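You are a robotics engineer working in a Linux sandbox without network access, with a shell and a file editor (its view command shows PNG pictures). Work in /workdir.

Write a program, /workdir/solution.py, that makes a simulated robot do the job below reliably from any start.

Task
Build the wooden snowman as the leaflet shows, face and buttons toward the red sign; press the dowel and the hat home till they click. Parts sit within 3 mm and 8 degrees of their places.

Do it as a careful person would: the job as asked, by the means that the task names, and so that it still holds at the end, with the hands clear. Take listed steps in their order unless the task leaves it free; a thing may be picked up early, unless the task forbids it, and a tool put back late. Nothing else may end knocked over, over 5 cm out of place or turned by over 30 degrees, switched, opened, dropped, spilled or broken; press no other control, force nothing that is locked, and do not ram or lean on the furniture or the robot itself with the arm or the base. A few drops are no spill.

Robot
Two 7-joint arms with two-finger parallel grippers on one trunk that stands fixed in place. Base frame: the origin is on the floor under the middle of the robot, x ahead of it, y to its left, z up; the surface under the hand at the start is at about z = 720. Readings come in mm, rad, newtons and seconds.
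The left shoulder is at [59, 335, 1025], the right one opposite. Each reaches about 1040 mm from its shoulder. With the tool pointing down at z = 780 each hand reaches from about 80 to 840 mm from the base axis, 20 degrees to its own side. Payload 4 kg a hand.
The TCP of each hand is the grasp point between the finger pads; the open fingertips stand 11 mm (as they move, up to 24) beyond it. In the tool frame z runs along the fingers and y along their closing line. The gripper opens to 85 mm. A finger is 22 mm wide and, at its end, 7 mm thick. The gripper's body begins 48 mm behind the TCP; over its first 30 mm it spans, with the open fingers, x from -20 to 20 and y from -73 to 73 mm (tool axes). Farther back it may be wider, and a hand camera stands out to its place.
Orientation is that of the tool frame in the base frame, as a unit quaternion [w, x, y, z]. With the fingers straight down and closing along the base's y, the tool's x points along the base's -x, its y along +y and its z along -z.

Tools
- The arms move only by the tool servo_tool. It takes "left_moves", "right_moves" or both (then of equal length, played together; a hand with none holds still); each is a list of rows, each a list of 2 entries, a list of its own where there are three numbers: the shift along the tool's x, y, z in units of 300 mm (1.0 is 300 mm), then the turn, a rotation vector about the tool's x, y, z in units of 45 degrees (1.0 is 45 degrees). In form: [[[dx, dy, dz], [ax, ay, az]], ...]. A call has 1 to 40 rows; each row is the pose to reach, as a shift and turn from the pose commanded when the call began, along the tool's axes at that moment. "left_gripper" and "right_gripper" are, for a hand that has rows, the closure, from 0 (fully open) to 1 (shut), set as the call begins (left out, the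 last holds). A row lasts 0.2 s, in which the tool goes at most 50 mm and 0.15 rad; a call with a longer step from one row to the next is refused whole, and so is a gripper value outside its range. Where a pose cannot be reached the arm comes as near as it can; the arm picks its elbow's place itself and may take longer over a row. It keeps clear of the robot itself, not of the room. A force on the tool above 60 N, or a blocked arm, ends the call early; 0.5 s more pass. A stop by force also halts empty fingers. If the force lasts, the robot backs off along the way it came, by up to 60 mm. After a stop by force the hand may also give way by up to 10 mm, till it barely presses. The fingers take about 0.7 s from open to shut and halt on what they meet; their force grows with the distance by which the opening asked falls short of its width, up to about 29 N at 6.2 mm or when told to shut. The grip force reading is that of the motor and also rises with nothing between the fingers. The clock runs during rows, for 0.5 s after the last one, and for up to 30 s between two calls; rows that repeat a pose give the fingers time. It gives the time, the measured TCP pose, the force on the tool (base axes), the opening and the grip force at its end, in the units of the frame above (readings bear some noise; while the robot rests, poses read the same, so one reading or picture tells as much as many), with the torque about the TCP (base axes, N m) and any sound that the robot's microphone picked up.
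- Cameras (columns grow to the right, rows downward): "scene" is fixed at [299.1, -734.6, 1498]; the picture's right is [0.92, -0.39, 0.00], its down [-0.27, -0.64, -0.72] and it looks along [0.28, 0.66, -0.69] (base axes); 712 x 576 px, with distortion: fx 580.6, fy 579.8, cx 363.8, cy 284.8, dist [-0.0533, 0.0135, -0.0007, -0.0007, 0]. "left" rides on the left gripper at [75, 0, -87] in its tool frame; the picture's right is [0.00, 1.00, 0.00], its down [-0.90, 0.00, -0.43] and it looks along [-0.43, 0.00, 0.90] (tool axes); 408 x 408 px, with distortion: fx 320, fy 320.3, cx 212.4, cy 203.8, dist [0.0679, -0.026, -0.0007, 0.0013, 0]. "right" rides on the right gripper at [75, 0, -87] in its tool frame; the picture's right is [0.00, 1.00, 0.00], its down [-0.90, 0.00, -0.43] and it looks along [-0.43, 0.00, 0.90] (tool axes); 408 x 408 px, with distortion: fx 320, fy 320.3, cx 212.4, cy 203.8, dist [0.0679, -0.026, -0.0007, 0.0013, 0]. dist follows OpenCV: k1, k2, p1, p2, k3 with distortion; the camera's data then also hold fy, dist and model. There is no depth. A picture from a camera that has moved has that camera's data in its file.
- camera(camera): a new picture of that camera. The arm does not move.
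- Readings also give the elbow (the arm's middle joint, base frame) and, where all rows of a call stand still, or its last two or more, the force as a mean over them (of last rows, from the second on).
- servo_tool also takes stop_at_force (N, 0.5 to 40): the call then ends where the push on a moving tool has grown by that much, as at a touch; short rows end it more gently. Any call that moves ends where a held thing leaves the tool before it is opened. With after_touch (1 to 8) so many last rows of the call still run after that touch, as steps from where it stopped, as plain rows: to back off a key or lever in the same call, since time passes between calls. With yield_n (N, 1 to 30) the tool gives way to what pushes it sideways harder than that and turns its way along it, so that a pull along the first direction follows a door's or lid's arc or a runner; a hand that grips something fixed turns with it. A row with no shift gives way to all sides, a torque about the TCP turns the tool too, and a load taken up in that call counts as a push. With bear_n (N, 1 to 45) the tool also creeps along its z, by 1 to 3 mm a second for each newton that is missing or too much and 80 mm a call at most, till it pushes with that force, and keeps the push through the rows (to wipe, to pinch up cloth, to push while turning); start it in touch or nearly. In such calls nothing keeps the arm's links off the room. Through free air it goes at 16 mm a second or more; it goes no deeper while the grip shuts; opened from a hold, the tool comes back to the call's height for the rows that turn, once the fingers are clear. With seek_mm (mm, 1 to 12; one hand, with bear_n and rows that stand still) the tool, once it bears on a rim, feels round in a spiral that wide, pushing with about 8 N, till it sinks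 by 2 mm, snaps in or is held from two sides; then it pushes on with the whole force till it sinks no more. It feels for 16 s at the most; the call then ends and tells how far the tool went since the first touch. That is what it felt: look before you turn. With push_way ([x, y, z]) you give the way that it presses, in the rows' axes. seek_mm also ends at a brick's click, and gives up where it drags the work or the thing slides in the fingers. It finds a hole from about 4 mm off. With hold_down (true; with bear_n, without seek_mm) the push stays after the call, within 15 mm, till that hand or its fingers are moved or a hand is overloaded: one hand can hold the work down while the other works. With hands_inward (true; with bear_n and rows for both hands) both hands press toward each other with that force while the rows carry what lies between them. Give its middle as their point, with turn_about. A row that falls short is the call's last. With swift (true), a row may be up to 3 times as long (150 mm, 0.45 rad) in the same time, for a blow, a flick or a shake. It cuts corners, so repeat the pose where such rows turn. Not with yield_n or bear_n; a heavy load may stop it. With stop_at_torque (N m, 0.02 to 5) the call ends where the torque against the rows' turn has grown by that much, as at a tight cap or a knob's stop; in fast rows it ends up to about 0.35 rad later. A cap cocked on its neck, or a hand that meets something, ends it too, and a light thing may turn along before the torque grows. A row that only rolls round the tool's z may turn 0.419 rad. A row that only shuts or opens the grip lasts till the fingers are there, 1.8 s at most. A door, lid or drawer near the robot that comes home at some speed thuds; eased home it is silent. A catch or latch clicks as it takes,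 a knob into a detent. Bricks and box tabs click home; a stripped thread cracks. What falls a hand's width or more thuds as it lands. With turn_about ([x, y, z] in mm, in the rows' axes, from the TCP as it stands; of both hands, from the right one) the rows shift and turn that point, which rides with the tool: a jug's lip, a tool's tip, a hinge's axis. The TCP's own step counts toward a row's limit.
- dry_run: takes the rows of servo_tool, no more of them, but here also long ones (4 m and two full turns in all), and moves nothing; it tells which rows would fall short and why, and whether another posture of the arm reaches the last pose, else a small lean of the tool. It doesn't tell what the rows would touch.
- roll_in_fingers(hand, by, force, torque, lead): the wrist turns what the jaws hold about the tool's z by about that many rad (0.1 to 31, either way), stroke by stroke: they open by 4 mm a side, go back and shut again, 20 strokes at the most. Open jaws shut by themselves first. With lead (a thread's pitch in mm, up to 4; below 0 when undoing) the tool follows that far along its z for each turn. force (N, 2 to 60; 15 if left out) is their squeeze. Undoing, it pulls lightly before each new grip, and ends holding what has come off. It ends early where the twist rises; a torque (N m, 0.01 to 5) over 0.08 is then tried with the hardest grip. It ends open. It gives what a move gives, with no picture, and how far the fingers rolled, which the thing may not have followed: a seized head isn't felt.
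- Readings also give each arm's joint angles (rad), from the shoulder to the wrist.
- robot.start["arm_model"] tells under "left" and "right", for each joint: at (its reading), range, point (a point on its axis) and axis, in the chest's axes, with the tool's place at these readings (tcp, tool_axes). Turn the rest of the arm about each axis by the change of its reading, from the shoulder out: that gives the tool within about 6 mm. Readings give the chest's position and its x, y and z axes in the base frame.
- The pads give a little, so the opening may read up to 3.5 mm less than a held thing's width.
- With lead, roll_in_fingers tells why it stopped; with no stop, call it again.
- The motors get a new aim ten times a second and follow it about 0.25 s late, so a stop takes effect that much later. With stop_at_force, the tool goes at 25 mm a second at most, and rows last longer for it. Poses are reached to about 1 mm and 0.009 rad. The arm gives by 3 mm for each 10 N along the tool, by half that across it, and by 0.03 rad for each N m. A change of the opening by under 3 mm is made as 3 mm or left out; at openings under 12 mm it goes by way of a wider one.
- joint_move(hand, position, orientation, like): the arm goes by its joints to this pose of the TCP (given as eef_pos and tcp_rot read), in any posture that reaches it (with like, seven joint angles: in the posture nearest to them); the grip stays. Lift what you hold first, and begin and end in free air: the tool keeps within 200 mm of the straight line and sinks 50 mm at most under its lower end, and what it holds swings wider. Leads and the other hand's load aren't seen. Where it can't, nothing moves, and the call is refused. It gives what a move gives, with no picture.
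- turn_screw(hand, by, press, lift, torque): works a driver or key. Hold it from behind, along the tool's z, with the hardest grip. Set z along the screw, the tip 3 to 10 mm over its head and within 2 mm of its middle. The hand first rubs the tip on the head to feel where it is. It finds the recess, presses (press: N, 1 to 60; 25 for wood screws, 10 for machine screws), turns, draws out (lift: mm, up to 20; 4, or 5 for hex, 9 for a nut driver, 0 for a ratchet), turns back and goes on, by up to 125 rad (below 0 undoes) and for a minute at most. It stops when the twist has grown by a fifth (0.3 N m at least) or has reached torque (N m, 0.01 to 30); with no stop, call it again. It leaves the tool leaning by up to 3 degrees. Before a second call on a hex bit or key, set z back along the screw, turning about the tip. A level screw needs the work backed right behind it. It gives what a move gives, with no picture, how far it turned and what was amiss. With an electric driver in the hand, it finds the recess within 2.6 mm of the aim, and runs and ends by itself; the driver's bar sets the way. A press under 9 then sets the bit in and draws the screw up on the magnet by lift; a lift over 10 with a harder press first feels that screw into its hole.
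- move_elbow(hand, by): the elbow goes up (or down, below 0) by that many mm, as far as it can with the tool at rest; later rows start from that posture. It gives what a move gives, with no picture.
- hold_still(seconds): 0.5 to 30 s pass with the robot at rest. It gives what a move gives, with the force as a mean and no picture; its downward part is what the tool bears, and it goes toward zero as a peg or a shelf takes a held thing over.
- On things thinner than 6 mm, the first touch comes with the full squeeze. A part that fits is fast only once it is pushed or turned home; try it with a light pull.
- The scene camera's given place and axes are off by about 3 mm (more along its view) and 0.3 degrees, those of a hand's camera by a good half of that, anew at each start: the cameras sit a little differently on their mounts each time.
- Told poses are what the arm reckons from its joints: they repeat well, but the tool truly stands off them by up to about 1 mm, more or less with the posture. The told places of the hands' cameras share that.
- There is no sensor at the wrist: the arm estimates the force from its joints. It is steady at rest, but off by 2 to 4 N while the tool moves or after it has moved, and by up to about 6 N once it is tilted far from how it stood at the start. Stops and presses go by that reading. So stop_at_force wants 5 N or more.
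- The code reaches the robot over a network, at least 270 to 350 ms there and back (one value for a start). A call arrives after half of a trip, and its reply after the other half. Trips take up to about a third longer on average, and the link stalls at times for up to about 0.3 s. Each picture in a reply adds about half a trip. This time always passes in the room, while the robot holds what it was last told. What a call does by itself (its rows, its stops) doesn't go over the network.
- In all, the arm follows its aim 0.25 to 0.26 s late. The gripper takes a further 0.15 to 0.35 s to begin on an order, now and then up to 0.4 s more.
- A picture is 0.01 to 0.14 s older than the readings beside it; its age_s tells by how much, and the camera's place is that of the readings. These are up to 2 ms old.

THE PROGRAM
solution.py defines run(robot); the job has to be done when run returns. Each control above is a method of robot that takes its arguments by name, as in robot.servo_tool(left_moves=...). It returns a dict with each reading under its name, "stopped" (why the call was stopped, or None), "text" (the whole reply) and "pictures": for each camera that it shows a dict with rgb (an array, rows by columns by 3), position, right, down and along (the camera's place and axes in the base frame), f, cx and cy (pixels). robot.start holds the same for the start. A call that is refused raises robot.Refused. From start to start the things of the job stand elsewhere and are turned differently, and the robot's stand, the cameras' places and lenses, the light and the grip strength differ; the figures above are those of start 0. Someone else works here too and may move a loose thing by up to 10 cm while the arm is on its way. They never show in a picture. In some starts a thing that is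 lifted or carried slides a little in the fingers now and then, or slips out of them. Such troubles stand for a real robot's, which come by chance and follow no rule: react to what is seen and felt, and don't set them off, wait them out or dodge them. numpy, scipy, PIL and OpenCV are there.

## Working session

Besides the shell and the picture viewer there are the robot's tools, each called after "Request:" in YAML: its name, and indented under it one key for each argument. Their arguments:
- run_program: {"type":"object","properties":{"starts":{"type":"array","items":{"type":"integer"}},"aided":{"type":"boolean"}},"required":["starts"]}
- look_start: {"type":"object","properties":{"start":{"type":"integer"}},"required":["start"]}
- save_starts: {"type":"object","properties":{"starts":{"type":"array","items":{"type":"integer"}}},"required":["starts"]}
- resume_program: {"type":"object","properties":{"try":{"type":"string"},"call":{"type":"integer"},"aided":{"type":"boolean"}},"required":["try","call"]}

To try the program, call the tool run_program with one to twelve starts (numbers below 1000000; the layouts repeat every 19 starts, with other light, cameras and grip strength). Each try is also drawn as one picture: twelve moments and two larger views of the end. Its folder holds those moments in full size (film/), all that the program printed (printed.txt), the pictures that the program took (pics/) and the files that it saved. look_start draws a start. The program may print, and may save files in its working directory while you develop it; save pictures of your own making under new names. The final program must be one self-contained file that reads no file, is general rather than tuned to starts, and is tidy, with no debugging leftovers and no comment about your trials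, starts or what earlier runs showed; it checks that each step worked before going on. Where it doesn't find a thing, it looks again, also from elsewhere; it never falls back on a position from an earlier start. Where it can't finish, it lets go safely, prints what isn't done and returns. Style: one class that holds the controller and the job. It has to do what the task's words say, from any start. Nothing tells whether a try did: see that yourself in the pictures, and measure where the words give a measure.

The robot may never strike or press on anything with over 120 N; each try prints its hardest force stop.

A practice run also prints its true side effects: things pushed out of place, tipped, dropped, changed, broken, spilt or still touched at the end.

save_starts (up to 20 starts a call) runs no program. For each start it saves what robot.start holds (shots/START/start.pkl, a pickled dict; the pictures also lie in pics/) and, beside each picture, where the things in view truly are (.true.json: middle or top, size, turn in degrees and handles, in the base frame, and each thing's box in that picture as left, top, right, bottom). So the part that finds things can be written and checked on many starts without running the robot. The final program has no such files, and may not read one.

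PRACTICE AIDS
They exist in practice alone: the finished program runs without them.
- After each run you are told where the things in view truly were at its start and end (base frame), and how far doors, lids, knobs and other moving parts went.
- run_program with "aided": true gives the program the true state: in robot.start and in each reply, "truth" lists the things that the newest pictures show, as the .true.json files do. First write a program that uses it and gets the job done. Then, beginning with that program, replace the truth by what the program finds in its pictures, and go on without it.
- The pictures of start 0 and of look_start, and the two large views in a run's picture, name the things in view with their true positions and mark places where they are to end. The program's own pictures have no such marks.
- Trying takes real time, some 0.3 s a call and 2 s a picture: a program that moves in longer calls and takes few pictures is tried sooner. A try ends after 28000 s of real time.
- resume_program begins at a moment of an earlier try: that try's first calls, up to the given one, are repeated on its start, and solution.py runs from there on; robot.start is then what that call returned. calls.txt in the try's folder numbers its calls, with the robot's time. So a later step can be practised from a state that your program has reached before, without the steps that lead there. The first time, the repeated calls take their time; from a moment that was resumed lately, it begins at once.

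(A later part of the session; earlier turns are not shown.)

```bash
cd /workdir && cat src/e_motion.py src/f_look.py
```

```text
# ---------------------------------------------------------------- the robot and its job

HIGH = 970.0
TRIES = 12
JOINT_STIFFNESS = 1.0e6


class SnowmanBuilder:
    """Controls both arms and builds the snowman step by step, checking each step by eye or by feel."""

    def __init__(self, robot):
        self.robot = robot
        self.readings = dict(robot.start)
        chest = pose(robot.start['chest position'], np.array(robot.start['chest axes']).T)
        self.arms = {hand: arm_of(robot.start['arm_model'][hand], chest) for hand in HANDS}
        self.aim = {hand: self.tool(hand) for hand in HANDS}
        self.slack = dict(self.aim)
        self.mount = {hand: MOUNT for hand in HANDS}
        self.gains = {hand: balance(robot.start['pictures'][hand]['rgb'], None) for hand in HANDS}
        self.held = {hand: None for hand in HANDS}
        self.where = {}
        self.rests = {}
        self.board = None
        self.leaflet = None
        self.calibrated = set()
        self.built = set()
        self.clicks = 0
        self.snapped = set()
        self.tried = []

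    # ------------------------------------------------------------ readings

    def tool(self, hand):
        rotation = Rotation.from_quat(np.roll(self.readings[hand + '_tcp_rot'], -1))
        return pose(self.readings[hand + '_eef_pos'], rotation.as_matrix())

    def joints(self, hand):
        return np.array(self.readings[hand + '_joint angles'])

    def opening(self, hand):
        return min(self.readings[hand + '_gripper_width'], FULL_OPENING)

    def force(self, hand):
        return np.array(self.readings[hand + '_ft_force'])

    def note(self, reply):
        """Takes in a reply, and raises if a hand has lost what it held."""
        self.readings.update(reply)
        self.clicks += any(text.startswith('heard') and ('snap' in text or 'click' in text)
                           for text in reply['text'].splitlines())
        for hand, load in self.held.items():
            if load and self.opening(hand) < 0.5 * load.width:
                self.held[hand], self.aim[hand] = None, self.tool(hand)
                raise RuntimeError(f'the {load.name} slipped out of the fingers')

    def picture(self, hand):
        picture = self.robot.camera(camera=hand)['pictures'][hand]
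        self.gains[hand] = balance(picture['rgb'], self.gains[hand])
        return make_view(picture, hand, self.tool(hand), self.mount[hand], self.opening(hand), self.gains[hand])

    # ------------------------------------------------------------ room to move

    def gaps(self, points, ignore=()):
        """How far each point is from the nearest known thing on the table."""
        gap = np.full(points.shape[:-1], 1e3)
        things = {**{name: (PARTS[name], frame) for name, frame in self.where.items()}, **self.rests}
        for name, (part, frame) in things.items():
            if name not in ignore:
                gap = np.minimum(gap, distance_from(part, frame, points) + 2 * part.soft)
        if self.leaflet is not None:
            ahead, aside, up = np.moveaxis((points - place(self.leaflet)) @ self.leaflet[:3, :3], -1, 0)
            gap = np.minimum(gap, np.hypot(np.maximum(-ahead, 0), np.maximum(np.maximum(abs(aside) - 230, up - 330), 0)))
        return gap

    def hand_balls(self, hand, opening=None):
        balls = gripper_balls(self.opening(hand) if opening is None else opening)
        if self.held[hand] is None:
            return balls
        return np.vstack([balls, balls_of(PARTS[self.held[hand].name], self.held[hand].grip)])

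    def clearance(self, hand, joints, opening=None, ignore=()):
        """The least gap in each posture between an arm and the things, the table or the other arm."""
        points, radii = arm_balls(self.arms[hand], joints, self.hand_balls(hand, opening))
        gap = self.gaps(points, ignore) - radii
        gap = np.minimum(gap, points[..., 2] - radii - np.where(radii < 4, TABLE - 3, BOARD))
        if 'other arm' not in ignore:
            other = OTHER[hand]
            others, sizes = arm_balls(self.arms[other], self.joints(other), self.hand_balls(other))
            gap = np.minimum(gap, (norm(points[..., None, :] - others) - sizes).min(-1) - radii - 15)
        return gap.min(-1)

    # ------------------------------------------------------------ moving

    def servo(self, hand, path, opening=None, **options):
        """Sends the tool through these poses; tells whether it was let go all the way."""
        while path:
            base = inverse(self.aim[hand])
            steps = list(itertools.takewhile(lambda step: norm(turn_of(step)) < 165, (base @ p for p in path[:40])))
            options[hand + '_moves'] = [[(place(s) / 300).tolist(), (turn_of(s) / 45).tolist()] for s in steps]
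            if opening is not None:
                options[hand + '_gripper'] = float(np.clip(1 - opening / FULL_OPENING, 0, 1))
            reply = self.robot.servo_tool(**options)
            self.note(reply)
            if reply['stopped'] or 'short' in reply['text']:
                self.aim[hand] = self.tool(hand)
                if not (self.held[hand] and 'left the tool' in str(reply['stopped'])):
                    return False
                offsets = inverse(self.aim[hand]) @ np.array(path[:len(steps)])
                path = path[(norm(place(offsets)) + 5 * norm(turn_of(offsets))).argmin():]
            else:
                self.aim[hand], path = path[len(steps) - 1], path[len(steps):]
        return True

    def move(self, hand, goal, step=20, opening=None, rest=1, **options):
        return self.servo(hand, line(self.aim[hand], goal, step) + [goal] * rest, opening, **options)

    def set_opening(self, hand, opening):
        self.servo(hand, [self.aim[hand]] * 2, opening)

    def give(self, hand, way):
        """How the tool shifts and turns for each newton that pushes it along a direction."""
        jac = jacobian(*forward(self.arms[hand], self.joints(hand)), 1)
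        change, fingers = jac @ jac[:3].T @ way / JOINT_STIFFNESS, self.tool(hand)[:3, 2]
        return np.r_[change[:3] + 0.15 * (way + fingers * (fingers @ way)), np.degrees(change[3:])]

    def push(self, hand, goal, way, limit, point=np.zeros(3), step=2.5, stay=False):
        """Moves along a direction to a pose in short steps, till a click or a force limit in N, and stays or eases off.

        A point of the tool is steered along its line against the arm's give. Tells how far short it ends."""
        def miss():
            return place(goal @ pose(point)) - place(self.tool(hand) @ pose(point))
        clicks, give, left = self.clicks, self.give(hand, way), miss() @ way
        soft = give[:3] @ way
        free_trim = place(self.aim[hand] @ pose(point)) - place(self.tool(hand) @ pose(point))
        load_trim, lag, blocked, going = np.zeros(3), 0.0, 0.0, True

        def aim(short, lag):
            at = moved(goal, free_trim + load_trim * lag - way * short)
            return nudged(at, give * lag / soft, np.eye(3))
        for _ in range(60):
            if left < 0.4 or lag > limit * soft or self.clicks > clicks or not going:
                break
            stride = min(step, left + 0.3)
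            depth, short = left - stride - lag, left - stride * (1 - blocked)
            going = self.move(hand, aim(short, short - depth), step=step + 2)
            before, left = left, miss() @ way
            lag, blocked = left - depth, np.clip(1.3 - 1.6 * (before - left) / stride, 0, 1)
            if lag < 3:
                free_trim = free_trim + 0.4 * (miss() - way * left)
            else:
                load_trim = load_trim + 0.4 * (miss() - way * left) / lag
        self.slack[hand] = aim(left, 0) if lag > 1.5 and going else self.aim[hand]
        if lag > 1.5 and going and not stay:
            self.move(hand, self.slack[hand], step=8)
        return left

    def routes(self, hand, goal):
        """Ways to a pose, the lowest first; each is a list of legs (by joints or not, poses, postures)."""
        arm, start = self.arms[hand], self.aim[hand]
        step = 30 if self.held[hand] else 45
        top = max(place(start)[2], place(goal)[2])
        for height, back in ((0, 0), (top + 40, 0), (HIGH, 0), (HIGH, 120), (HIGH + 90, 120)):
            first, last = (moved(p, Z * max(0, height - place(p)[2]) + unit(arm.points[1] - place(p)) * [back, back, 0])
                           for p in (start, goal))
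            rise, sink = line(start, first, step), line(last, goal, step)
            risen = followed(arm, self.joints(hand), rise)
            if risen is None:
                continue
            for laps in (0, 1, -1):
                path = line(first, last, step, laps) + sink
                crossed = followed(arm, risen[-1], path) if len(path) < 70 else None
                if crossed is not None:
                    yield height, [(False, rise + path, np.vstack([risen, crossed]))]
            (posture,), (room,) = postures(arm, [last])
            sunk = followed(arm, posture, sink) if room > 0.03 and height >= HIGH else None
            if sunk is not None:
                yield height, [(False, rise, risen), (True, [last], np.linspace(risen[-1], posture, 30)),
                               (False, sink, sunk)]

    def go(self, hand, goal, opening=None, ignore=(), may_park=True):
        """Brings the tool to a pose by a way that touches nothing; tells whether it got there."""
        arm = self.arms[hand]
        (easy,), (room,) = postures(arm, [goal])
        widest = max(self.opening(hand), opening or 0)
        ends = self.clearance(hand, np.array([self.joints(hand), easy]), widest, (*ignore, 'other arm'))
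        needed = min(12, ends.min() - 1.5, self.clearance(hand, self.joints(hand), widest, ignore) - 1.5)
        best = None
        for height, legs in self.routes(hand, goal):
            joints = np.vstack([leg[2] for leg in legs])
            if self.clearance(hand, np.vstack([joints, (joints[1:] + joints[:-1]) / 2]), widest, ignore).min() < needed:
                continue
            strain = max(0, abs(joints[-1] - easy)[:4].max() - 0.3) + 3 * max(0, min(room, 0.3) - joint_room(arm, joints[-1]))
            cost = len(joints) + 100 * strain + 15 * len(legs)
            if best is None or cost < best[0]:
                best = cost, legs
            if strain == 0 and len(joints) < 45:
                break
        if best is None:
            return may_park and self.park(OTHER[hand]) and self.go(hand, goal, opening, ignore, False)
        for by_joints, path, joints in best[1]:
            if by_joints:
                if not self.swing_over(hand, path[0], joints[-1]):
                    return False
            elif not self.servo(hand, path + [path[-1]], opening):
                return False
        return True

    def swing_over(self, hand, goal, posture):
        orientation = np.roll(Rotation.from_matrix(goal[:3, :3]).as_quat(), 1)
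        try:
            reply = self.robot.joint_move(hand=hand, position=place(goal).tolist(), orientation=orientation.tolist(),
                                          like=posture.tolist())
        except self.robot.Refused:
            return False
        self.note(reply)
        self.aim[hand] = self.tool(hand) if reply['stopped'] else goal
        return not reply['stopped']

    def park(self, hand):
        """Takes an empty hand out of the other one's way; tells whether it moved."""
        spot = np.array([430, SIDE[hand] * 430, HIGH + 30])
        if self.held[hand] or norm(place(self.aim[hand]) - spot) < 60:
            return False
        return self.go_to_best(hand, [(tool(spot, azimuth), 0) for azimuth in range(0, 360, 30)], may_park=False)

    def go_to_best(self, hand, choices, opening=None, margin=12, ignore=(), may_park=True):
        """Goes to the best of several (pose, cost) that is in reach and clear; tells whether there was one."""
        if not choices:
            return False
        joints, room = postures(self.arms[hand], [goal for goal, _ in choices])
        costs = [cost for _, cost in choices] + 8 * abs(joints - self.joints(hand)).sum(-1) + cramp(room)
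        idle = ('other arm',) if may_park and not self.held[OTHER[hand]] else ()
        usable = (room > 0.12) & (self.clearance(hand, joints, opening, (*ignore, *idle)) > margin)
        order = [i for i in np.argsort(costs) if usable[i]]
        return any(self.go(hand, choices[i][0], opening, ignore, may_park) for i in order[:8])

    def nearest_to(self, point, choices, opening, margin=12, hands=HANDS):
        """Brings the nearest empty hand that can to the best of several (pose, cost), and tells which it is."""
        for hand in sorted(hands, key=lambda side: norm(self.arms[side].points[1] - point)):
            if not self.held[hand] and self.go_to_best(hand, choices, opening, margin):
                return hand
        raise RuntimeError('no hand can get there')

    # ------------------------------------------------------------ finding the things

    def look(self, target, eyes, distance=160, hands=HANDS, ignore=()):
        """A picture of a point from the best of some (direction, cost) that has a free line of sight."""
        choices = []
        for way, cost in eyes:
            gap = self.gaps(target + np.outer(np.linspace(30, distance, 14), way), ignore).min()
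            eye = along(target + way * distance, -way)
            choices += [(eye @ turn(Z * roll) @ turn(X * -8) @ inverse(MOUNT), cost + 15 * max(0, 12 - gap))
                        for roll in range(0, 360, 30) if gap > 0]
        return self.picture(self.nearest_to(target, choices, FULL_OPENING, hands=hands))

    def unhidden(self, view, frame, ignore):
        """A view without the things that stand between its camera and a pose."""
        eye = place(view.camera)
        solids = [solid for name, other in self.where.items() if name not in (*ignore, 'stand', 'dowel')
                  and norm(place(other) - eye) < norm(place(frame) - eye) for solid in solids_of(PARTS[name], other)]
        if 'dowel' in self.built and 'dowel' not in ignore:
            above = (inverse(self.where['dowel']) @ frame)[2, 3] + 10
            solids += solids_of(cut(PARTS['dowel'], min(above, 70), 80), self.where['dowel'])
        return covered(view, solids, 3)

    def overview(self, round_number):
        """Pictures of the whole table from above, from other places in each round."""
        x, tilt = ((590, 25.5), (500, 25.5), (640, 45))[round_number % 3]
        views = []
        for hand, y in (('left', 330), ('right', -110), ('right', -370), ('left', 90)):
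            if self.go(hand, viewpoint(np.array([x, y, BOARD]), 450, tool((0, 0, 0), 0, tilt, 180)[:3, :3], 0)):
                views.append(self.picture(hand))
        return views

    def survey(self, wanted):
        """Finds the loose things anew, and looks from elsewhere as long as one of the wanted ones is missing."""
        for round_number in range(3):
            views = self.overview(round_number)
            if self.leaflet is None:
                self.leaflet, self.board = leaflet_in(views), board_in(views)
            solids = [solid for name in self.built for solid in solids_of(PARTS[name], self.where[name])]
            if self.leaflet is not None:
                solids.append(box(self.leaflet @ pose(Z * 100), 1, 215, 100))
            self.identify([covered(view, solids, 2) for view in views])
            if all(name in self.where for name in wanted):
                return
        raise RuntimeError('cannot see the ' + ' or the '.join(name for name in wanted if name not in self.where))

    def identify(self, views):
        """Gives each loose part the likeliest place that the views show and that no likelier part takes."""
        loose = [name for name in STEPS if name not in self.built]
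        if 'stand' not in self.where:
            loose.append('stand')
        for name in loose:
            self.where.pop(name, None)
        for rank, least in ((0, 0.55), (1, 0.5), (0, 0.35), (1, 0.35)):
            found = [(score, name, frame) for name in loose if name not in self.where
                     for model, frames in restings(name)[rank:rank + 1] for score, frame in sightings(model, frames, views)]
            for score, name, frame in sorted(found, key=lambda entry: -entry[0]):
                taken = any(norm((place(frame) - place(self.where[other]))[:2]) < 18 for other in loose if other in self.where)
                if score > least and name not in self.where and not taken:
                    self.where[name] = frame
        if all(name in loose and name in self.where for name in TWIGS):
            self.where.update(zip(TWIGS, sorted((self.where[name] for name in TWIGS), key=lambda frame: -frame[1, 3])))
        for name in RESTS:
            if name in self.where and name + ' rest' not in self.rests:
                self.note_rest(name)

    def note_rest(self, name):
        radius, height = RESTS[name]
        at = pose((*place(self.where[name])[:2], BOARD + height / 2))
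        self.rests[name + ' rest'] = shape('blue', radius, height / 2, []), at

    def stand_in(self, view):
        """The stand's pose in a view, turned as its sign tells; None if it isn't about where it was."""
        stand = self.where['stand']
        view = self.unhidden(view, stand, ('sign',))
        yaws = range(-20, 21, 10) if 'sign' in self.where else range(0, 360, 10)
        sign, share = recognised(PARTS['sign'], [stand @ turn(Z * yaw) @ SIGN_AT for yaw in yaws], [view],
                                 [2, 2, 0.5, 0, 0, 5], 12)
        stand = along(place(stand), Z, (place(sign) - place(stand)) @ sign[:3, 0] * sign[:3, 0])
        stand, rim_share = recognised(PARTS['stand'], [stand], [covered(view, solids_of(PARTS['sign'], sign), 6)],
                                      [3, 3, 4, 0, 0, 0])
        return stand if share > 0.5 and rim_share > 0.7 else None

    def set_stand(self, stand):
        """Notes the stand's pose, and with it that of everything on it."""
        stand = pose((*place(stand)[:2], BOARD + PARTS['stand'].half), stand[:3, :3])
        change = stand @ inverse(self.where['stand'])
        for name, frame in self.where.items():
            if name in self.built or name in STEPS and self.is_mounted(name, frame):
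                self.where[name] = change @ frame
        self.where['stand'], self.where['sign'] = stand, stand @ SIGN_AT

    def find_stand(self):
        """Measures where the stand is now and where its sign faces."""
        for attempt in range(3):
            eyes = [(heading(180 + aside + 100 * attempt, rise), abs(aside) / 3 + abs(rise - 55))
                    for aside in range(-60, 61, 30) for rise in (40, 55, 70)]
            stand = self.stand_in(self.look(place(self.where['stand']), eyes, 230, ignore=('stand', 'sign', *STEPS)))
            if stand is not None:
                return self.set_stand(stand)
            found = sightings(PARTS['stand'], restings('stand')[0][1], self.overview(attempt))
            if found:
                self.set_stand(pose(place(found[0][1]), self.where['stand'][:3, :3]))
                del self.where['sign']
        raise RuntimeError('cannot see the stand with its sign')

    def calibrate(self, hand):
        """Measures how a camera sits on its hand, from pictures of the stand with the hand rolled four ways."""
        top = place(self.where['stand']) + Z * PARTS['stand'].half
        azimuth = bearing(top - self.arms[hand].points[1])
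        views, stands = [], []
        for roll, distance in ((180, 240), (180, 150), (-70 * SIDE[hand], 150), (0, 150)):
            choices = [(viewpoint(top, distance + more, tool(top, azimuth, 25, roll + aside)[:3, :3], 0), more + abs(aside))
                       for more in (0, 40) for aside in (0, -30, 30)]
            if self.go_to_best(hand, choices):
                view = self.picture(hand)
                stand = self.stand_in(view)
                if stand is not None:
                    views.append(covered(view, solids_of(PARTS['sign'], stand @ SIGN_AT), 6))
                    stands.append(stand)
                    self.set_stand(stand)
        if len(views) < 3 or np.ptp(place(np.array(stands)), axis=0)[:2].max() > 12:
            raise RuntimeError(f'the {hand} camera did not get a steady sight of the stand')
        self.mount[hand], middle = fitted_mount(views, stands)
        self.set_stand(pose(middle, self.where['stand'][:3, :3]))
        self.calibrated.add(hand)

    def model(self, name, frame):
        """The model of as much of a part as shows at this pose."""
        part = PARTS[name]
        if name == 'dowel' and frame[2, 2] > 0.9:
            return STANDING_DOWEL
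        if name in PLUGGED and self.is_mounted(name, frame):
            return cut(part, SOCKET_DEPTH - part.half, 99)
        return cut(part, 2 - part.half, part.half - 2) if part.colour == 'white' and name in self.built else part

    def inspect(self, name):
        """Measures a part's pose from two or more sides; tells whether it was there."""
        part, frame = PARTS[name], self.where[name]
        mounted = self.is_mounted(name, frame)
        guesses = [frame] if mounted else [pose(place(frame), way[:3, :3]) for _, ways in restings(name) for way in ways]
        if name == 'dowel' and not mounted:
            guesses = [guess for guess in guesses if abs(guess[2, 2] - frame[2, 2]) < 0.5]
        rise = 25 if mounted and name != 'scarf' else 45 if part.colour == 'white' or name in ('dowel', 'crown') else 60
        front = bearing(frame[:3, 0]) if mounted and name in ('head', 'buttoned ball') else None
        views, sides = [], []
        while True:
            eyes = [(heading(azimuth, up), abs(up - rise) + (0 if front is None else abs(wrapped(azimuth - front)) / 2))
                    for azimuth in range(0, 360, 30) for up in (rise - 15, rise, rise + 15)
                    if all(45 < abs(wrapped(azimuth - side)) < (135 if len(sides) == 1 else 181) for side in sides)]
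            view = self.look(place(frame), eyes, 140 + part.half, ignore=(name, name + ' rest'))
            views.append(self.unhidden(view, frame, (name,)))
            sides.append(bearing(place(view.camera) - place(frame)))
            tilt = 0 if part.colour == 'white' else 6
            frame, share = recognised(self.model(name, frame), guesses, views, [3, 3, 4, tilt, tilt, 8],
                                      70 if name in TWIGS and not mounted else 30)
            lead = math.inf
            if part.colour == 'white' and share > 0.3:
                ways = ALL_WAYS[:1 if name in self.built else 2 if mounted else None]
                frame, lead = likeliest_turn(part, pose(place(frame), self.where[name][:3, :3]), views, ways)
                frame, share = fit(self.model(name, frame), frame, views, [1, 1, 1, 2, 2, 4], reaches=(4, 2.5, 1.5))
                front = None if part.round else bearing(frame[:3, 0])
            self.trace(name, frame, share, lead, views)
            if share < (0.3 if len(views) == 1 else 0.65 if name in TWIGS else 0.5):
                return False
            if len(views) > 1 and lead > 1.0 or len(views) > 3:
                break
        self.where[name] = self.settled(name, banded(frame, views) if name == 'crown' else frame)
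        self.where.update({plug: self.seat(plug) for plug in PLUGGED if plug in self.built and HOSTS[plug] == name})
        return True

    def settled(self, name, frame):
        """A measured pose, made level and set on its support where it nearly is."""
        part, frame = PARTS[name], righted(name, frame)
        if self.is_mounted(name, frame) and name not in ('large ball', 'buttoned ball', 'scarf', 'head', 'brim'):
            return frame
        way = frame[:3, 2]
        if name == 'dowel' and way[2] > 0.9:
            return moved(frame, way * (BOARD - underside(part, frame)))
        level = Z * np.sign(way[2]) if abs(way[2]) > 0.7 else unit(way * [1, 1, 0])
        if norm(swing(way, level)) < 5:
            frame = turned(frame, swing(way, level))
        if name in PLUGGED and frame[2, 0] > 0.97:
            frame = along(place(frame), frame[:3, 2], Z)
        gaps = [height - underside(part, frame) for height in (TABLE, BOARD)]
        gaps += [BOARD + part.raised - frame[2, 3]] if part.raised else []
        gaps += [self.seat(name)[2, 3] - frame[2, 3]] if name in STACKED else []
        gap = min(gaps, key=abs)
        return moved(frame, Z * gap) if abs(gap) < 2.5 else frame

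    def locate(self, name):
        """Measures where a part is: where it was, or else on the snowman, or else anywhere on the table."""
        if name in self.where and self.inspect(name):
            return
        self.find_stand()
        self.where[name] = self.seat(name)
        if self.inspect(name):
            return
        if name not in self.built:
            self.survey([name])
            if self.inspect(name):
                return
        raise RuntimeError(f'cannot make out how the {name} lies')
```

```bash
cd /workdir && sed -n 1,300p src/g_job.py
```

```text
    # ------------------------------------------------------------ planning

    def seat(self, name):
        """The pose in which the leaflet shows a part."""
        if name in PLUGGED:
            host, way, distance = PLUGGED[name]
            return self.where[host] @ along(way * distance, way, Z)
        return self.where['stand'] @ pose(Z * STACKED[name])

    def is_mounted(self, name, frame):
        """Whether a part at this pose is in the stand, on the dowel or in its socket, home or not."""
        if name in PLUGGED and PLUGGED[name][0] not in self.built or name != 'dowel' and 'dowel' not in self.built:
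            return False
        offset = inverse(self.seat(name)) @ frame
        return norm(place(offset)[:2]) < 10 and abs(offset[2, 2]) > 0.9 and place(offset)[2] > -6 \
            and self.depth(name, frame) > 0

    def depth(self, name, frame):
        """How far a part's leading end is past the mouth."""
        return (place(frame) - self.mouth(name)) @ self.way_in(name) + PARTS[name].half

    def mouth(self, name):
        """Where a part's leading end meets what it goes onto or into."""
        host = HOSTS[name]
        way, reach = (PLUGGED[name][1], PARTS[host].radius) if name in PLUGGED else (Z, PARTS[host].half)
        return place(self.where[host] @ pose(way * reach))

    def way_in(self, name):
        return -self.seat(name)[:3, 2]

    def way_out(self, name, frame):
        """The straight shift that takes a part from a pose into free air."""
        if not self.is_mounted(name, frame):
            return frame[:3, 2] * 45 if name == 'dowel' and frame[2, 2] > 0.9 else Z * 25
        return self.mouth(name) - self.way_in(name) * (PARTS[name].half + 10) - place(frame)

    def grasps(self, name, frame):
        """The tool poses, in a part's frame, that take it as deep as the fingertips may go where it lies; their costs."""
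        part, mounted = PARTS[name], self.is_mounted(name, frame)
        on_rest = part.raised and abs(frame[2, 3] - BOARD - part.raised) < 3
        up, height = Z, frame[2, 3] - (BOARD if on_rest or mounted and name in PLUGGED else underside(part, frame))
        if name == 'scarf':
            up, height = frame[:3, 2], part.half
        corners = box(pose(), 11, part.radius + 12, 0)
        tools, costs = [], []
        for hold, spare, cost in holds(name, on_rest):
            at = frame @ hold
            if at[2, 2] < (0.1 if mounted else -0.35) and abs(at[2, 1]) < 0.5:
                room = height + ((carried(at, corners) - place(frame)) @ up).min() - min(2, 0.06 * height)
                short = max(0, -room / max(-at[:3, 2] @ up, 0.1))
                if short < spare:
                    tools.append(hold @ pose(-Z * (short + fingertip(part.width))))
                    costs.append(cost + 60 / (spare + 2 - short) + 100 * abs(at[2, 1]))
        return np.array(tools).reshape(-1, 4, 4), np.array(costs)

    def rate(self, hand, name, frame, tools):
        """The cost of each way to hold a part at a pose and on the way out of it; infinite where it can't be done."""
        costs, at = np.full(len(tools), np.inf), frame @ tools
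        fair = (at[:, 2, 2] < 0.2) & (abs(at[:, 2, 1]) < 0.95)
        if fair.any():
            at = at[fair]
            goals = np.concatenate([at, moved(at, self.way_out(name, frame)), at @ pose(-Z * 50)])
            joints, room = postures(self.arms[hand], goals)
            gap = np.minimum(*(self.clearance(hand, joints, opening, (name, name + ' rest', 'other arm'))
                               for opening in (PARTS[name].width, self.gape(name))))
            each = np.where((room > 0.15) & (gap > 0.3), cramp(room) + 2 * np.maximum(10 - gap, 0), np.inf)
            costs[fair] = each.reshape(3, -1).max(0)
        return costs

    def gape(self, name):
        return 2 * PARTS[name].radius + min(16, 2.5 * PARTS[name].radius)

    def seats(self, name, hand):
        """The poses on the snowman to which a hand could bring a part next, with their costs."""
        part, seat, frame = PARTS[name], self.seat(name), self.where[name]
        if name in PLUGGED:
            return [(seat @ turn(Z * roll * SIDE[hand] * (name == 'nose')), 60 - roll) for roll in (60, 52)]
        if part.round:
            return [(seat @ turn(Z * yaw), 0) for yaw in range(0, 360, 30)]
        off = abs(turn_of(inverse(seat) @ frame)[2]) if self.is_mounted(name, frame) and frame[2, 2] > 0 else 360
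        return [(seat, 0)] + [(seat @ turn(Z * yaw), 100 + abs(yaw)) for yaw in range(-150, 181, 30)
                              if 0 < abs(yaw) < off - 15]

    def stopovers(self, name):
        """The poses on the board from which a part may be easier to bring to its seat, with their costs."""
        part, frame = PARTS[name], self.where[name]
        ways = [] if name == 'dowel' and frame[2, 2] > 0.9 else [pose(axes=frame[:3, :3])]
        if name in PLUGGED:
            ways = [along((0, 0, 0), X, Z)]
        elif name != 'dowel':
            tipped = [turn(heading(bearing(frame[:3, 2]) + a) * 90) @ ways[0] for a in range(0, 360, 45)]
            ways += [pose()] + [way for way in tipped if way[2, 2] > frame[2, 2] + 0.7]
        for way, spot, yaw in itertools.product(sorted(ways, key=lambda way: -way[2, 2]), self.free_spots(name),
                                                range(0, 360, 60)):
            target = pose(spot + Z * (BOARD - underside(part, way))) @ turn(Z * yaw) @ way
            onward = self.best_move(name, target, self.seats).cost if name in PLUGGED else -200 * way[2, 2] - 60 * way[2, 0]
            yield target, onward

    def free_spots(self, name):
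        """Two places on the board, in reach of both hands, that lie farthest from everything."""
        spots = np.array([(x, y, BOARD) for x in range(460, 620, 20) for y in range(-240, 241, 20)], float)
        room = self.gaps(spots + Z * 15)
        if self.board is not None:
            inside = [cv2.pointPolygonTest(self.board, (x, y), True) for x, y, _ in spots]
            room = np.minimum(room, 2 * np.array(inside))
        return [spots[side][room[side].argmax()] * [1, 1, 0] for side in (spots[:, 1] > 0, spots[:, 1] < 0)]

    def best_move(self, name, frame, targets):
        """The best hand and grip that bring a part from a pose to one of its targets, and that target."""
        best = Record(cost=np.inf)
        tools, costs = self.grasps(name, frame)
        for earlier in self.tried if len(tools) else ():
            offsets = inverse(earlier) @ frame @ tools
            costs = costs + 25 * (norm(place(offsets)) + norm(turn_of(offsets)) < 25)
        for hand in HANDS:
            pick = costs + self.rate(hand, name, frame, tools)
            for target, cost in targets(name, hand):
                usable = np.flatnonzero(pick + cost < best.cost)
                totals = cost + pick[usable] + self.rate(hand, name, target, tools[usable])
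                if totals.min(initial=np.inf) < best.cost:
                    best = Record(cost=totals.min(), hand=hand, grip=inverse(tools[usable[totals.argmin()]]), target=target)
        return best

    def plan(self, name):
        """How to bring a part to its seat, or else to a stopover."""
        best = self.best_move(name, self.where[name], self.seats)
        if best.cost == np.inf:
            stopovers = list(self.stopovers(name))
            best = self.best_move(name, self.where[name], lambda *_: stopovers)
        if best.cost == np.inf:
            raise RuntimeError(f'no hand can get at the {name}')
        return best

    # ------------------------------------------------------------ handling

    def take(self, name, hand, grip):
        """Takes hold of a part, after a last look that it is still there."""
        part, frame = PARTS[name], self.where[name]
        self.tried.append(frame @ inverse(grip))
        if not self.go(hand, self.tried[-1] @ pose(-Z * 50), self.gape(name)):
            raise RuntimeError(f'there is no free way to the {name}')
        view = self.unhidden(self.picture(hand), frame, (name,))
        seen, share = recognised(self.model(name, frame), [frame], [view], [2, 2, 0.2, 0, 0, 0 if part.round else 1], 20)
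        self.trace(name, seen, share, 0, [view])
        if share < 0.45 or norm(place(seen) - place(frame)) > 8:
            raise RuntimeError(f'the {name} is no longer where it was')
        at = seen @ inverse(grip)
        self.move(hand, at @ pose(-Z * 9), step=12)
        if self.push(hand, at, at[:3, 2], 3, step=5) > 4:
            self.draw_back(hand, name)
            raise RuntimeError(f'the fingers met something on their way to the {name}')
        self.grip(name, hand, seen)

    def grip(self, name, hand, frame):
        """Shuts the fingers on a part that lies between them."""
        part = PARTS[name]
        self.set_opening(hand, part.width - 1 if part.soft else 0)
        if not -5 < self.opening(hand) - part.width < 2:
            self.draw_back(hand, name)
            raise RuntimeError(f'the fingers missed the {name}')
        grip = inverse(self.tool(hand)) @ frame
        self.held[hand] = Record(name=name, grip=moved(grip, -Y * grip[1, 3]), width=self.opening(hand),
                                 taken_at=self.tool(hand))
        del self.where[name]

    def let_go(self, hand):
        """Opens the fingers and draws them back."""
        load, self.held[hand] = self.held[hand], None
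        self.where[load.name] = self.tool(hand) @ load.grip
        self.draw_back(hand, load.name)

    def draw_back(self, hand, name):
        self.set_opening(hand, self.gape(name))
        self.move(hand, self.aim[hand] @ pose(-Z * 45), step=12)

    def see_load(self, hand, view):
        """Measures how the held part sits in the fingers, in a view from either hand; tells whether it could."""
        load, at = self.held[hand], self.tool(hand)
        frame = at @ load.grip
        part = PARTS[load.name]
        if part.soft:
            part = squashed(part, load.grip[1, :3], self.opening(hand))
        elif load.name in PLUGGED and self.is_mounted(load.name, frame):
            part = cut(part, self.depth(load.name, frame) + 2 - part.half, 99)
        axes = along(place(frame), Z - at[:3, 1] * at[2, 1], np.cross(at[:3, 1], Z))[:3, :3]
        spread = [2, 0, 2, 0, 3, 0] if view.hand != hand else [0, 0.6, 0, 0, 0, 2] if load.name in PLUGGED \
            else [0.6, 0.6, 2, 1, 2, 3]
        seen, share = fit(part, frame, [view], spread, axes)
        if share < 0.7 and (load.name in STACKED or view.hand != hand):
            starts = [turned(frame, axes[:, 1] * angle, place(at) + axes[:, 2] * 10) for angle in range(-30, 31, 10)]
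            fits = [fit(part, match(part, start, view, 30, level=False)[1], [view], [4, 1, 4, 2, 6, 2], axes)
                    for start in starts]
            slid = max(fits, key=lambda entry: entry[1])
            if slid[1] > max(0.55, share + 0.12):
                seen, share = slid
        self.trace(load.name, seen, share, 0, [view], part)
        if share > 0.45:
            load.grip = inverse(at) @ seen
        return share > 0.45

    def hover(self, hand, target, elsewhere):
        """Brings the held part near its target, to where the hand's camera sees past it to the mouth."""
        load = self.held[hand]
        part, mouth = PARTS[load.name], self.mouth(load.name)
        at = moved(target, self.way_out(load.name, target)) @ inverse(load.grip)
        shifts = np.array(list(itertools.product(range(-60, 61, 12), range(-60, 61, 12), (0, 20, 40))))
        shifts = np.concatenate([shifts - at[:3, 2] * back for back in (0, 60, 120)])
        sights = (mouth - place(at) - shifts) @ at[:3, :3] - CAMERA_AT
        between = CAMERA_AT + sights[:, None] * np.linspace(0.3, 1, 24)[:, None]
        balls = gripper_balls(self.opening(hand))
        if load.name == 'scarf':
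            balls = np.vstack([balls, [[*tail.mean(0), 10] for tail in solids_of(part, load.grip)[1:]]])
        gap = np.minimum(distance_from(part, load.grip, between),
                         (norm(between[..., None, :] - balls[:, :3]) - balls[:, 3]).min(-1) - 2)
        if load.name in PLUGGED:
            gap = np.minimum(gap, 6 + self.gaps(carried(at, between) + shifts[:, None], (HOSTS[load.name],)))
        off_centre = np.degrees(np.arccos(unit(sights) @ CAMERA_WAY))
        usable = (gap.min(-1) > 9) & (off_centre < 26)
        if elsewhere:
            usable &= norm(place(at) + shifts - place(self.aim[hand])) > 30
        costs = np.where(usable, norm(shifts) + off_centre, np.inf)
        choices = [(moved(at, shifts[i]), costs[i]) for i in np.argsort(costs)[:120] if usable[i]]
        if not self.go_to_best(hand, choices, margin=5):
            raise RuntimeError(f'there is no free way to the snowman with the {load.name}')

    def see_host(self, host, view):
        """Measures the stand and a part on it in a view; tells whether that part was about where it had been."""
        for name in dict.fromkeys(('stand', host)):
            frame = self.where[name]
            model = DOWEL_TOP if name == 'dowel' else self.model(name, frame)
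            top = frame @ pose(Z * model.half)
            spread = [2, 2, 0.3, 1, 1, 3] if model.colour == 'white' else [2, 2, 0.3, 0, 0, 0]
            seen, share = recognised(model, [frame], [self.unhidden(view, top, (name,))], spread, 12)
            self.trace(name, seen, share, 0, [view], model)
            if share < 0.5 and name == host:
                return False
            if name == 'dowel':
                foot = place(self.seat(name) @ pose(-Z * model.half))
                way = unit(place(seen @ pose(Z * model.half)) - foot)
                self.where[name] = along(foot + way * model.half, way)
            elif name == host and name != 'stand':
                self.where[name] = seen
            elif share > 0.7:
                self.set_stand(seen)
        return True

    def sight(self, hand, attitude=pose()):
        """Measures the held part and what it goes onto or into; if need be from elsewhere, or after a search."""
        load = self.held[hand]
        for attempt in range(3):
            if attempt == 2:
                self.go(hand, moved(load.taken_at, Z * 120))
                self.find_stand()
            self.hover(hand, self.seat(load.name) @ attitude, attempt == 1)
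            view = self.picture(hand)
            if not self.see_load(hand, view) and load.name in STACKED:
                raise RuntimeError(f'cannot see how the {load.name} sits in the fingers')
            if self.see_host(HOSTS[load.name], covered(view, solids_of(PARTS[load.name], view.tool @ load.grip), 4)):
                return
        raise RuntimeError(f'cannot see the {HOSTS[load.name]}')

    def insert(self, hand, target):
        """Brings the held part onto the dowel or into the stand, trying around the place seen if it meets the rim."""
        load = self.held[hand]
        name, attitude = load.name, inverse(self.seat(load.name)) @ target
        tight = name in PRESSED
        for ahead, aside in ((0, 0), (1.3, 0), (-1.3, 0), (0, 1.3), (0, -1.3), (2.6, 0), (-2.6, 0), (0, 0)):
            self.sight(hand, attitude)
            target, way = self.seat(name) @ attitude, self.way_in(name)
            home = target @ inverse(load.grip)
            across = home[:3, 1]
            entry = moved(home, self.way_out(name, target) + aside * across + ahead * np.cross(across, way))
            lead = place(inverse(home) @ moved(target, way * PARTS[name].half))
            self.move(hand, moved(entry, -way * 3), step=12)
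            self.push(hand, moved(entry, way * 16), way, 8 if tight else 4, lead)
            if PARTS[name].soft:
                self.see_load(hand, self.picture(hand))
            self.trace_push(name, 6 - self.depth(name, self.tool(hand) @ load.grip))
            if self.depth(name, self.tool(hand) @ load.grip) > 3:
                if tight:
                    self.push(hand, moved(home, way * 2), way, 16)
                else:
                    self.move(hand, moved(home, -way * min(7, (place(home) - place(entry)) @ way - 16)), step=6)
                    self.push(hand, home, way, 3, step=4)
                self.trace_push(name, -self.depth(name, self.tool(hand) @ load.grip))
                if self.depth(name, self.tool(hand) @ load.grip) > 7:
                    return
            self.move(hand, entry, step=6)
        raise RuntimeError(f'the {name} does not go in')

    def watch(self, hand):
        """Measures the held part and its host with the other hand's camera, from the side."""
        load = self.held[hand]
        host, way = HOSTS[load.name], self.way_in(load.name)
        eyes = [(heading(bearing(way) + side * aside, rise), abs(aside - 95) + rise)
                for side in (1, -1) for aside in range(75, 116, 10) for rise in (5, 15, 25, 35)]
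        view = self.look(self.mouth(load.name), eyes, 140, [OTHER[hand]], (host,))
        view = covered(view, [carried(self.tool(hand), solid) for solid in finger_solids(self.opening(hand))], 4)
        if not self.see_load(hand, self.unhidden(view, self.tool(hand) @ load.grip, ())):
```

```bash
cd /workdir && sed -n 300,560p src/g_job.py; cat src/z_run.py; cat dev/hook.py dev/x2.py dev/sum.sh dev/tr.sh
```

```text
        if not self.see_load(hand, self.unhidden(view, self.tool(hand) @ load.grip, ())):
            raise RuntimeError(f'cannot see how the {load.name} sits in the fingers')
        frame, sides = self.where[host], self.model(host, self.where[host])
        view = self.unhidden(covered(view, solids_of(PARTS[load.name], self.tool(hand) @ load.grip), 4), frame, (host,))
        axes = along(place(frame), Z, way)[:3, :3]
        seen, share = max((fit(sides, moved(frame, axes[:, 0] * shift), [view], [3, 0, 2, 0, 1, 0], axes)
                           for shift in (0, -4, 4)), key=lambda entry: entry[1])
        self.trace(host, seen, share, 0, [view], sides)
        if share < 0.5:
            raise RuntimeError(f'the {host} is not where it was')
        level = Z * (frame[2, 3] - seen[2, 3])
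        self.where[host] = moved(seen, level)
        load.grip = inverse(self.tool(hand)) @ moved(self.tool(hand) @ load.grip, level)

    def plug(self, hand):
        """Plugs the held part into its socket and lets it go, while the other hand holds the snowman down."""
        load, other = self.held[hand], OTHER[hand]
        name = load.name
        full = self.depth(name, self.seat(name))

        def at(depth, up=0, aside=0):
            return self.seat(name) @ pose((up, aside, full - depth)) @ inverse(load.grip)

        def reached():
            return self.depth(name, self.tool(hand) @ load.grip)

        def advance(goal, limit):
            self.push(hand, goal, self.way_in(name), limit, place(load.grip @ pose(-Z * PARTS[name].half)))
            self.trace_push(name, -reached())
        for _ in range(3):
            if not self.is_mounted(name, self.tool(hand) @ load.grip):
                self.sight(hand)
                if not self.go(hand, at(-12)):
                    raise RuntimeError(f'there is no free way to the snowman with the {name}')
            self.watch(hand)
            with self.pressing('crown', 10, [other], [at(reached()), at(full)]):
                for offset in ((0, 0), (0, 1.3), (0, -1.3), (1.1, 0), (-1.1, 0)):
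                    if reached() < 5 or not self.is_mounted(name, self.tool(hand) @ load.grip):
                        self.move(hand, at(-6, *offset), step=6)
                        advance(at(6.5, *offset), 4)
                    if reached() >= 5:
                        advance(at(full + 1, *offset), 4)
                        return self.let_go(hand)
                self.move(hand, at(-12), step=6)
        raise RuntimeError(f'the {name} does not go in')

    def pinch(self):
        """Presses the nose home by pinching it and the head, which leaves the loose stand where it is."""
        way = self.way_in('nose')
        back = place(self.where['head']) + way * PARTS['head'].radius
        span, now = ((back - place(frame)) @ way + PARTS['nose'].half for frame in (self.seat('nose'), self.where['nose']))
        middle = back - way * now / 2
        choices = [(tool(middle, bearing(way) + side * 90, tilt, roll) @ pose(-Z * 68), abs(tilt - 85) + 20 * (roll == 0))
                   for side in (1, -1) for tilt in (80, 85, 90) for roll in (180, 0)]
        hand = self.nearest_to(middle, choices, FULL_OPENING)
        start = self.aim[hand]
        self.move(hand, start @ pose(Z * 60), step=10)
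        self.set_opening(hand, span - 5)
        self.trace_push('nose', self.opening(hand))
        if span - 3 < self.opening(hand) < span + 0.8:
            self.snapped.add('nose')
        self.set_opening(hand, FULL_OPENING)
        self.move(hand, start, step=12)
        self.where['nose'] = self.seat('nose')

    def press_twigs(self):
        """Presses both twigs home at once, each hand bearing the other one's push."""
        twigs, end = dict(zip(HANDS, TWIGS)), pose(Z * PARTS['left twig'].half)
        for hand, name in twigs.items():
            at = tool(place(self.where[name] @ end), bearing(self.way_in(name)), 90 - ARM_ELEVATION, 180)
            self.nearest_to(place(at), [(at @ pose(-Z * (fingertip(0) + 15)), 0)], 0, 5, [hand])

        def advance(shifts):
            rows = [[[0, 0, shift / 300], [0, 0, 0]] for shift in shifts]
            self.note(self.robot.servo_tool(left_moves=rows, right_moves=rows))
            self.aim = {hand: self.tool(hand) for hand in HANDS}
        advance([5, 10, *range(12, 27), 26, 26])
        short = sum((place(self.seat(name) @ end) - place(self.tool(hand) @ pose(Z * fingertip(0)))) @ self.way_in(name)
                    for hand, name in twigs.items())
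        self.trace_push('twigs', short)
        if -4.5 < short < 0.8:
            self.snapped.update(TWIGS)
        advance([*range(-1, -15, -2), -20, -35, -50, -50])

    def spin(self, hand, target):
        """Turns the held part on the dowel, as far toward the target as the arm can."""
        lift = Z * (0 if 'crown' in self.built else 1.5)
        start = moved(self.aim[hand], lift)
        frame = self.tool(hand) @ self.held[hand].grip
        angle = wrapped(bearing(target[:3, 0]) - bearing(frame[:3, 0]))
        path = [turned(start, Z * a, place(frame)) for a in np.linspace(0, angle, 2 + int(abs(angle) / 4))]
        while len(path) > 1 and followed(self.arms[hand], self.joints(hand), path) is None:
            path.pop()
        self.servo(hand, path + [moved(path[-1], -lift)] * 2)

    def set_down(self, hand, target):
        """Stands the held part on the board."""
        at = target @ inverse(self.held[hand].grip)
        if not self.go(hand, moved(at, Z * 25)):
            raise RuntimeError('there is no free way to a free place on the board')
        self.see_load(hand, self.picture(hand))
        self.push(hand, target @ inverse(self.held[hand].grip), -Z, 3, step=6)

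    def carry(self, name):
        """Takes a part and brings it to its seat, or else to a place from which that is easier."""
        plan = self.plan(name)
        hand, frame = plan.hand, self.where[name]
        self.trace_plan(name, plan)
        self.take(name, hand, plan.grip)
        if not self.is_mounted(name, plan.target):
            self.move(hand, moved(self.aim[hand], self.way_out(name, frame)), step=10)
            self.set_down(hand, plan.target)
        elif name in PLUGGED:
            if not self.is_mounted(name, frame):
                self.move(hand, moved(self.aim[hand], self.way_out(name, frame)), step=10)
            self.held[hand].grip = self.held[hand].grip @ inverse(plan.target) @ self.seat(name)
            return self.plug(hand)
        elif self.is_mounted(name, frame) and frame[2, 2] * plan.target[2, 2] > 0.9:
            self.spin(hand, plan.target)
        else:
            self.move(hand, moved(self.aim[hand], self.way_out(name, frame)), step=10)
            clicks = self.clicks
            self.insert(hand, plan.target)
            if self.clicks > clicks:
                self.snapped.add(name)
        self.let_go(hand)

    @contextlib.contextmanager
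    def pressing(self, name, limit, hands=HANDS, others=()):
        """Presses on top of a part with the tips of the shut fingers, clear of these poses of the other hand.

        A part that is pressed for its own sake is also brought onto the stand's axis."""
        top = pose(Z * PARTS[name].half)
        end, home = place(self.where[name] @ top), place(self.seat(name) @ top)
        own, wide = gripper_balls(0), gripper_balls(25)
        choices = []
        for azimuth, tilt in itertools.product(range(0, 360, 15), (0, 10, 20, 30, 45, 60)):
            at = tool(end, azimuth, tilt, 180) @ pose((11 if tilt else 0, 0, -fingertip(0)))
            gap = min([50] + [(norm(carried(at, own[:, :3])[:, None] - carried(other, wide[:, :3]))
                               - own[:, 3:] - wide[:, 3]).min() for other in others])
            if gap > 12:
                choices.append((moved(at, Z * 12), tilt + 4 * max(0, 28 - gap)))
        hand = self.nearest_to(end, choices, 0, 3, hands)
        at, clicks = moved(self.aim[hand], -Z * 12), self.clicks
        tip = place(inverse(at) @ pose(end))
        self.push(hand, moved(at, -Z * 1.5), -Z, 1.5, tip, step=4)
        shift = np.zeros(3) if others else home - end
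        short = self.push(hand, moved(at, shift - Z * 3), -Z, limit, tip, stay=True)
        self.trace_push(name, short)
        if self.clicks > clicks:
            self.snapped.add(name)
        self.where[name] = moved(self.where[name], shift)
        try:
            yield
        finally:
            self.move(hand, self.slack[hand], step=8)
            self.move(hand, moved(self.aim[hand], Z * 25), step=8)

    def press(self, name):
        """Presses a part home."""
        with self.pressing(name, 48 if name in PRESSED and name not in self.snapped else 10):
            pass

    # ------------------------------------------------------------ the job

    def amend(self, name):
        """Does the next thing that a part needs as it was last seen; tells whether it needed anything."""
        frame = self.where[name]
        offset = inverse(self.seat(name)) @ frame
        proud, aside, twist = place(offset)[2], norm(place(offset)[:2]), abs(turn_of(offset)[2])
        if not self.is_mounted(name, frame) or offset[2, 2] < 0 or name in TWIGS and proud > 6:
            self.snapped.discard(name)
            self.carry(name)
        elif name == 'nose' and (name not in self.snapped or proud > 3.5):
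            self.pinch()
        elif name == TWIGS[-1] and not self.snapped.issuperset(TWIGS):
            self.press_twigs()
        elif name in PRESSED and name not in self.snapped or name == 'crown' and aside > 2:
            self.press(name)
        elif name in STACKED and name not in (*PRESSED, *self.built) and proud > 2:
            self.press(name)
        elif name in FACING and twist > (2 if name in self.built else 3):
            self.carry(name)
        else:
            return False
        return True

    def free_hands(self):
        """Puts down whatever the hands hold."""
        for hand, load in self.held.items():
            if load:
                frame = self.tool(hand) @ load.grip
                if not self.is_mounted(load.name, frame):
                    spot = min(self.free_spots(load.name), key=lambda at: norm(at - place(frame)))
                    target = pose(spot, (load.taken_at @ load.grip)[:3, :3])
                    self.set_down(hand, moved(target, Z * (BOARD - underside(PARTS[load.name], target))))
                self.let_go(hand)

    def do_step(self, name):
        """Works on one step of the leaflet until its part is seen to be right; tells whether it is."""
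        troubled = False
        self.tried.clear()
        for _ in range(TRIES):
            try:
                self.free_hands()
                if troubled or name in FACING and name not in self.built and self.is_mounted(name, self.where.get(name, pose())):
                    self.find_stand()
                troubled = False
                self.locate(name)
                if not self.amend(name):
                    self.built.add(name)
                    return True
            except RuntimeError as trouble:
                print(f'{name}: {trouble}')
                troubled = True
        return False

    def prepare(self):
        """Finds the things and gets to know the cameras; tells whether it could."""
        for _ in range(4):
            try:
                self.survey(['stand'])
                for hand in HANDS:
                    if hand not in self.calibrated:
                        self.calibrate(hand)
                return True
            except RuntimeError as trouble:
                print(trouble)
                self.where.clear()
        return False

    def review(self):
        """Looks the snowman over and rights what has turned, leans or has come loose; tells what stays wrong."""
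        with contextlib.suppress(RuntimeError):
            self.find_stand()
        wrong = [name for name in ('buttoned ball', 'head', 'crown') if not self.do_step(name)]
        for name in PLUGGED:
            self.built.discard(name)
            if not self.do_step(name):
                wrong.append(name)
        return wrong

    def build(self):
        undone = list(STEPS)
        if self.prepare():
            undone = list(itertools.dropwhile(self.do_step, STEPS)) or self.review()
        with contextlib.suppress(RuntimeError):
            self.free_hands()
        for hand in HANDS:
            self.park(hand)
        print('Not done: ' + ', '.join(undone) if undone else 'The snowman is built.')


def run(robot):
    SnowmanBuilder(robot).build()


# ================= DEV HOOK =================
import pickle, time, traceback, sys
np.set_printoptions(suppress=True, linewidth=200, precision=2)
class Spy:
    def __init__(s, robot):
        s._r = robot; s.start = robot.start; s.Refused = robot.Refused; s.n = 0; s.truth = robot.start.get('truth'); s.pic = None; s.calls = []
    def __getattr__(s, name):
        f = getattr(s._r, name)
        def g(**k):
            s.n += 1
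            try: r = f(**k)
            except s.Refused as e:
                print('   REFUSED', name, str(e)[:200]); raise
            if 'truth' in r and name == 'camera': s.truth = r['truth']
            if name == 'camera': s.pic = r['pictures'][k['camera']]
            else:
                extra = [l for l in r['text'].split('\n') if not l.startswith(('left', 'right', 'chest', 'clock', 'stopped', 'truth'))]
                if extra or r['stopped']: BUILDER[0].say('   CALL', name, r['stopped'], [e[:200] for e in extra])
            s.calls.append((s.n, name, {a: (len(b) if a.endswith('moves') else b) for a, b in k.items()}, BUILDER[0].aim.copy(), sys._getframe(3).f_code.co_name, {a: b for a, b in r.items() if a not in ('pictures', 'text', 'truth')}))
            return r
        return g
TRUE={'large ball':'large ball','buttoned ball':'buttoned ball','scarf':'felt scarf','head':'snowman head','brim':'hat brim','nose':'carrot nose','dowel':'long dowel','crown':'hat crown','stand':'log stand','left twig':'twig arm','right twig':'twig arm'}
class Dev(SnowmanBuilder):
    def __init__(s, robot):
        s.log = []; s.tag = ''; s.out = open('trace.txt', 'w'); s.states = {}
        super().__init__(robot)
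    def say(s, *a):
        print(f"[{s.robot.n} {s.readings['clock']:.0f}s]", *a, file=s.out, flush=True)
    def picture(s, hand):
        v = super().picture(hand)
        f = sys._getframe(1); tag = s.tag or (f.f_back if f.f_code.co_name == 'look' else f).f_code.co_name
        s.log.append(dict(tag=tag, n=s.robot.n, hand=hand, pic=s.robot.pic, tool=v.tool, mount=s.mount[hand], opening=s.opening(hand), gains=s.gains[hand], truth=s.robot.truth, where=dict(s.where), built=list(s.built), held={h: l and dict(vars(l)) for h, l in s.held.items()}, joints=s.joints(hand), fits=[]))
        v.log = s.log[-1]
        return v
    def true(s, name):
        return [t for t in (s.robot.truth or []) if name in t['name']]
    def trace(s, name, frame, share, lead, views, model=None):
        views[-1].log['fits'].append((name, frame, share, vars(model) if model else None))
        T = sorted(s.true(TRUE[name]), key=lambda t: norm(np.array(t['centre']) - place(frame)))
        tr = ''
        if T:
            t = T[0]; c = np.array(t['centre'], float) - (Z * 7 if name == 'stand' else 0)
            yaw = bearing(frame[:3, 2]) if name in PLUGGED else bearing(frame[:3, 0]) + 90
            tr = f"err {(place(frame) - c).round(1)} yaw {wrapped(yaw - t['yaw']):.1f} truetilt {t['tilt']}"
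        s.say(sys._getframe(1).f_code.co_name, name, views[-1].hand[0], len(views), place(frame).round(1), f"az {bearing(frame[:3, 0]):.1f} tilt {math.degrees(math.acos(np.clip(frame[2, 2], -1, 1))):.1f} share {share:.2f} lead {lead:.1f}", tr)
    def trace_push(s, name, short):
        s.say('  pushed', name, f'short {short:.1f} clicks {s.clicks}')
    def trace_plan(s, name, p):
        d = lambda T: f"az {bearing(T[:3, 2]):.0f} tilt {math.degrees(math.acos(np.clip(-T[2, 2], -1, 1))):.0f} camaz {bearing(T[:3, 0]):.0f}"
        s.say('PLAN', name, p.hand, f'cost {p.cost:.0f}', 'pick', d(s.where[name] @ inverse(p.grip)), 'put', d(p.target @ inverse(p.grip)), place(p.target).round(), f'yaw {bearing(p.target[:3, 0]):.0f}', 'grip', place(p.grip).round(1))
    def do_step(s, name):
        s.states[name + "'" * (name in s.states)] = (s.robot.n, pickle.dumps({k: v for k, v in vars(s).items() if k not in ('robot', 'log', 'out', 'states', 'tag')}))
        s.say('=== STEP', name)
        ok = super().do_step(name)
        s.say('=== DONE' if ok else '=== FAILED', name)
        s.dump()
        return ok
    def dump(s):
        s.states['end'] = (s.robot.n, pickle.dumps({k: v for k, v in vars(s).items() if k not in ('robot', 'log', 'out', 'states', 'tag')}))
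        pickle.dump(s.log, open('log.pkl', 'wb')); pickle.dump(s.robot.calls, open('calls.pkl', 'wb')); pickle.dump(s.states, open('states.pkl', 'wb'))
_print = print
def print(*a, **k):
    _print(*a, **k)
    if 'file' not in k and BUILDER: BUILDER[0].say('>>', *a)
BUILDER = []
def make(robot, state=None):
    if state is None: b = Dev(Spy(robot))
    else:
        import base64
        b = Dev.__new__(Dev); b.robot = Spy(robot); b.log = []; b.tag = ''; b.out = open('trace.txt', 'w'); b.states = {}
        vars(b).update(pickle.loads(base64.b64decode(state)))
        b.built = set(b.built); vars(b).setdefault('tried', [])
    BUILDER[:] = [b]
    return b
TRIES = 7
def run(robot):
    b = make(robot)
    try:
        b.build()
    finally:
        b.dump()
#!/bin/bash
# sum.sh run : troubles, plans per step and pushes for each start
for d in /workdir/runs/$(printf %03d $1)_start*; do s=${d##*start}; echo "== $s (layout $((s%19)))  $(tail -1 $d/trace.txt | cut -c1-60)"
/workdir/dev/tr.sh $1 $s | grep "pushed" | awk '{printf "%s:%s ", substr($4,1,2), $(NF-2)}'; echo
/workdir/dev/tr.sh $1 $s | grep "PLAN" | awk '{printf "%s ", substr($4,1,4)}'; echo
/workdir/dev/tr.sh $1 $s | grep ">>\|thud\|stopped" | grep -v "snowman is built" | cut -c1-120; done
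#!/bin/bash
# tr.sh run start [from-step]
f=$(ls -d /workdir/runs/$(printf %03d $1)_start$2)/trace.txt
if [ -n "$3" ]; then sed -n "/=== STEP $3/,\$p" $f; else cat $f; fi | sed 's/  */ /g; s/\[ /[/g; s/ \]/]/g; s/ lead \(0.0\|inf\)//; s/truetilt/tt/; s/share /s/; s/CALL servo_tool//; s/; the commanded.*//' | cut -c1-150
```

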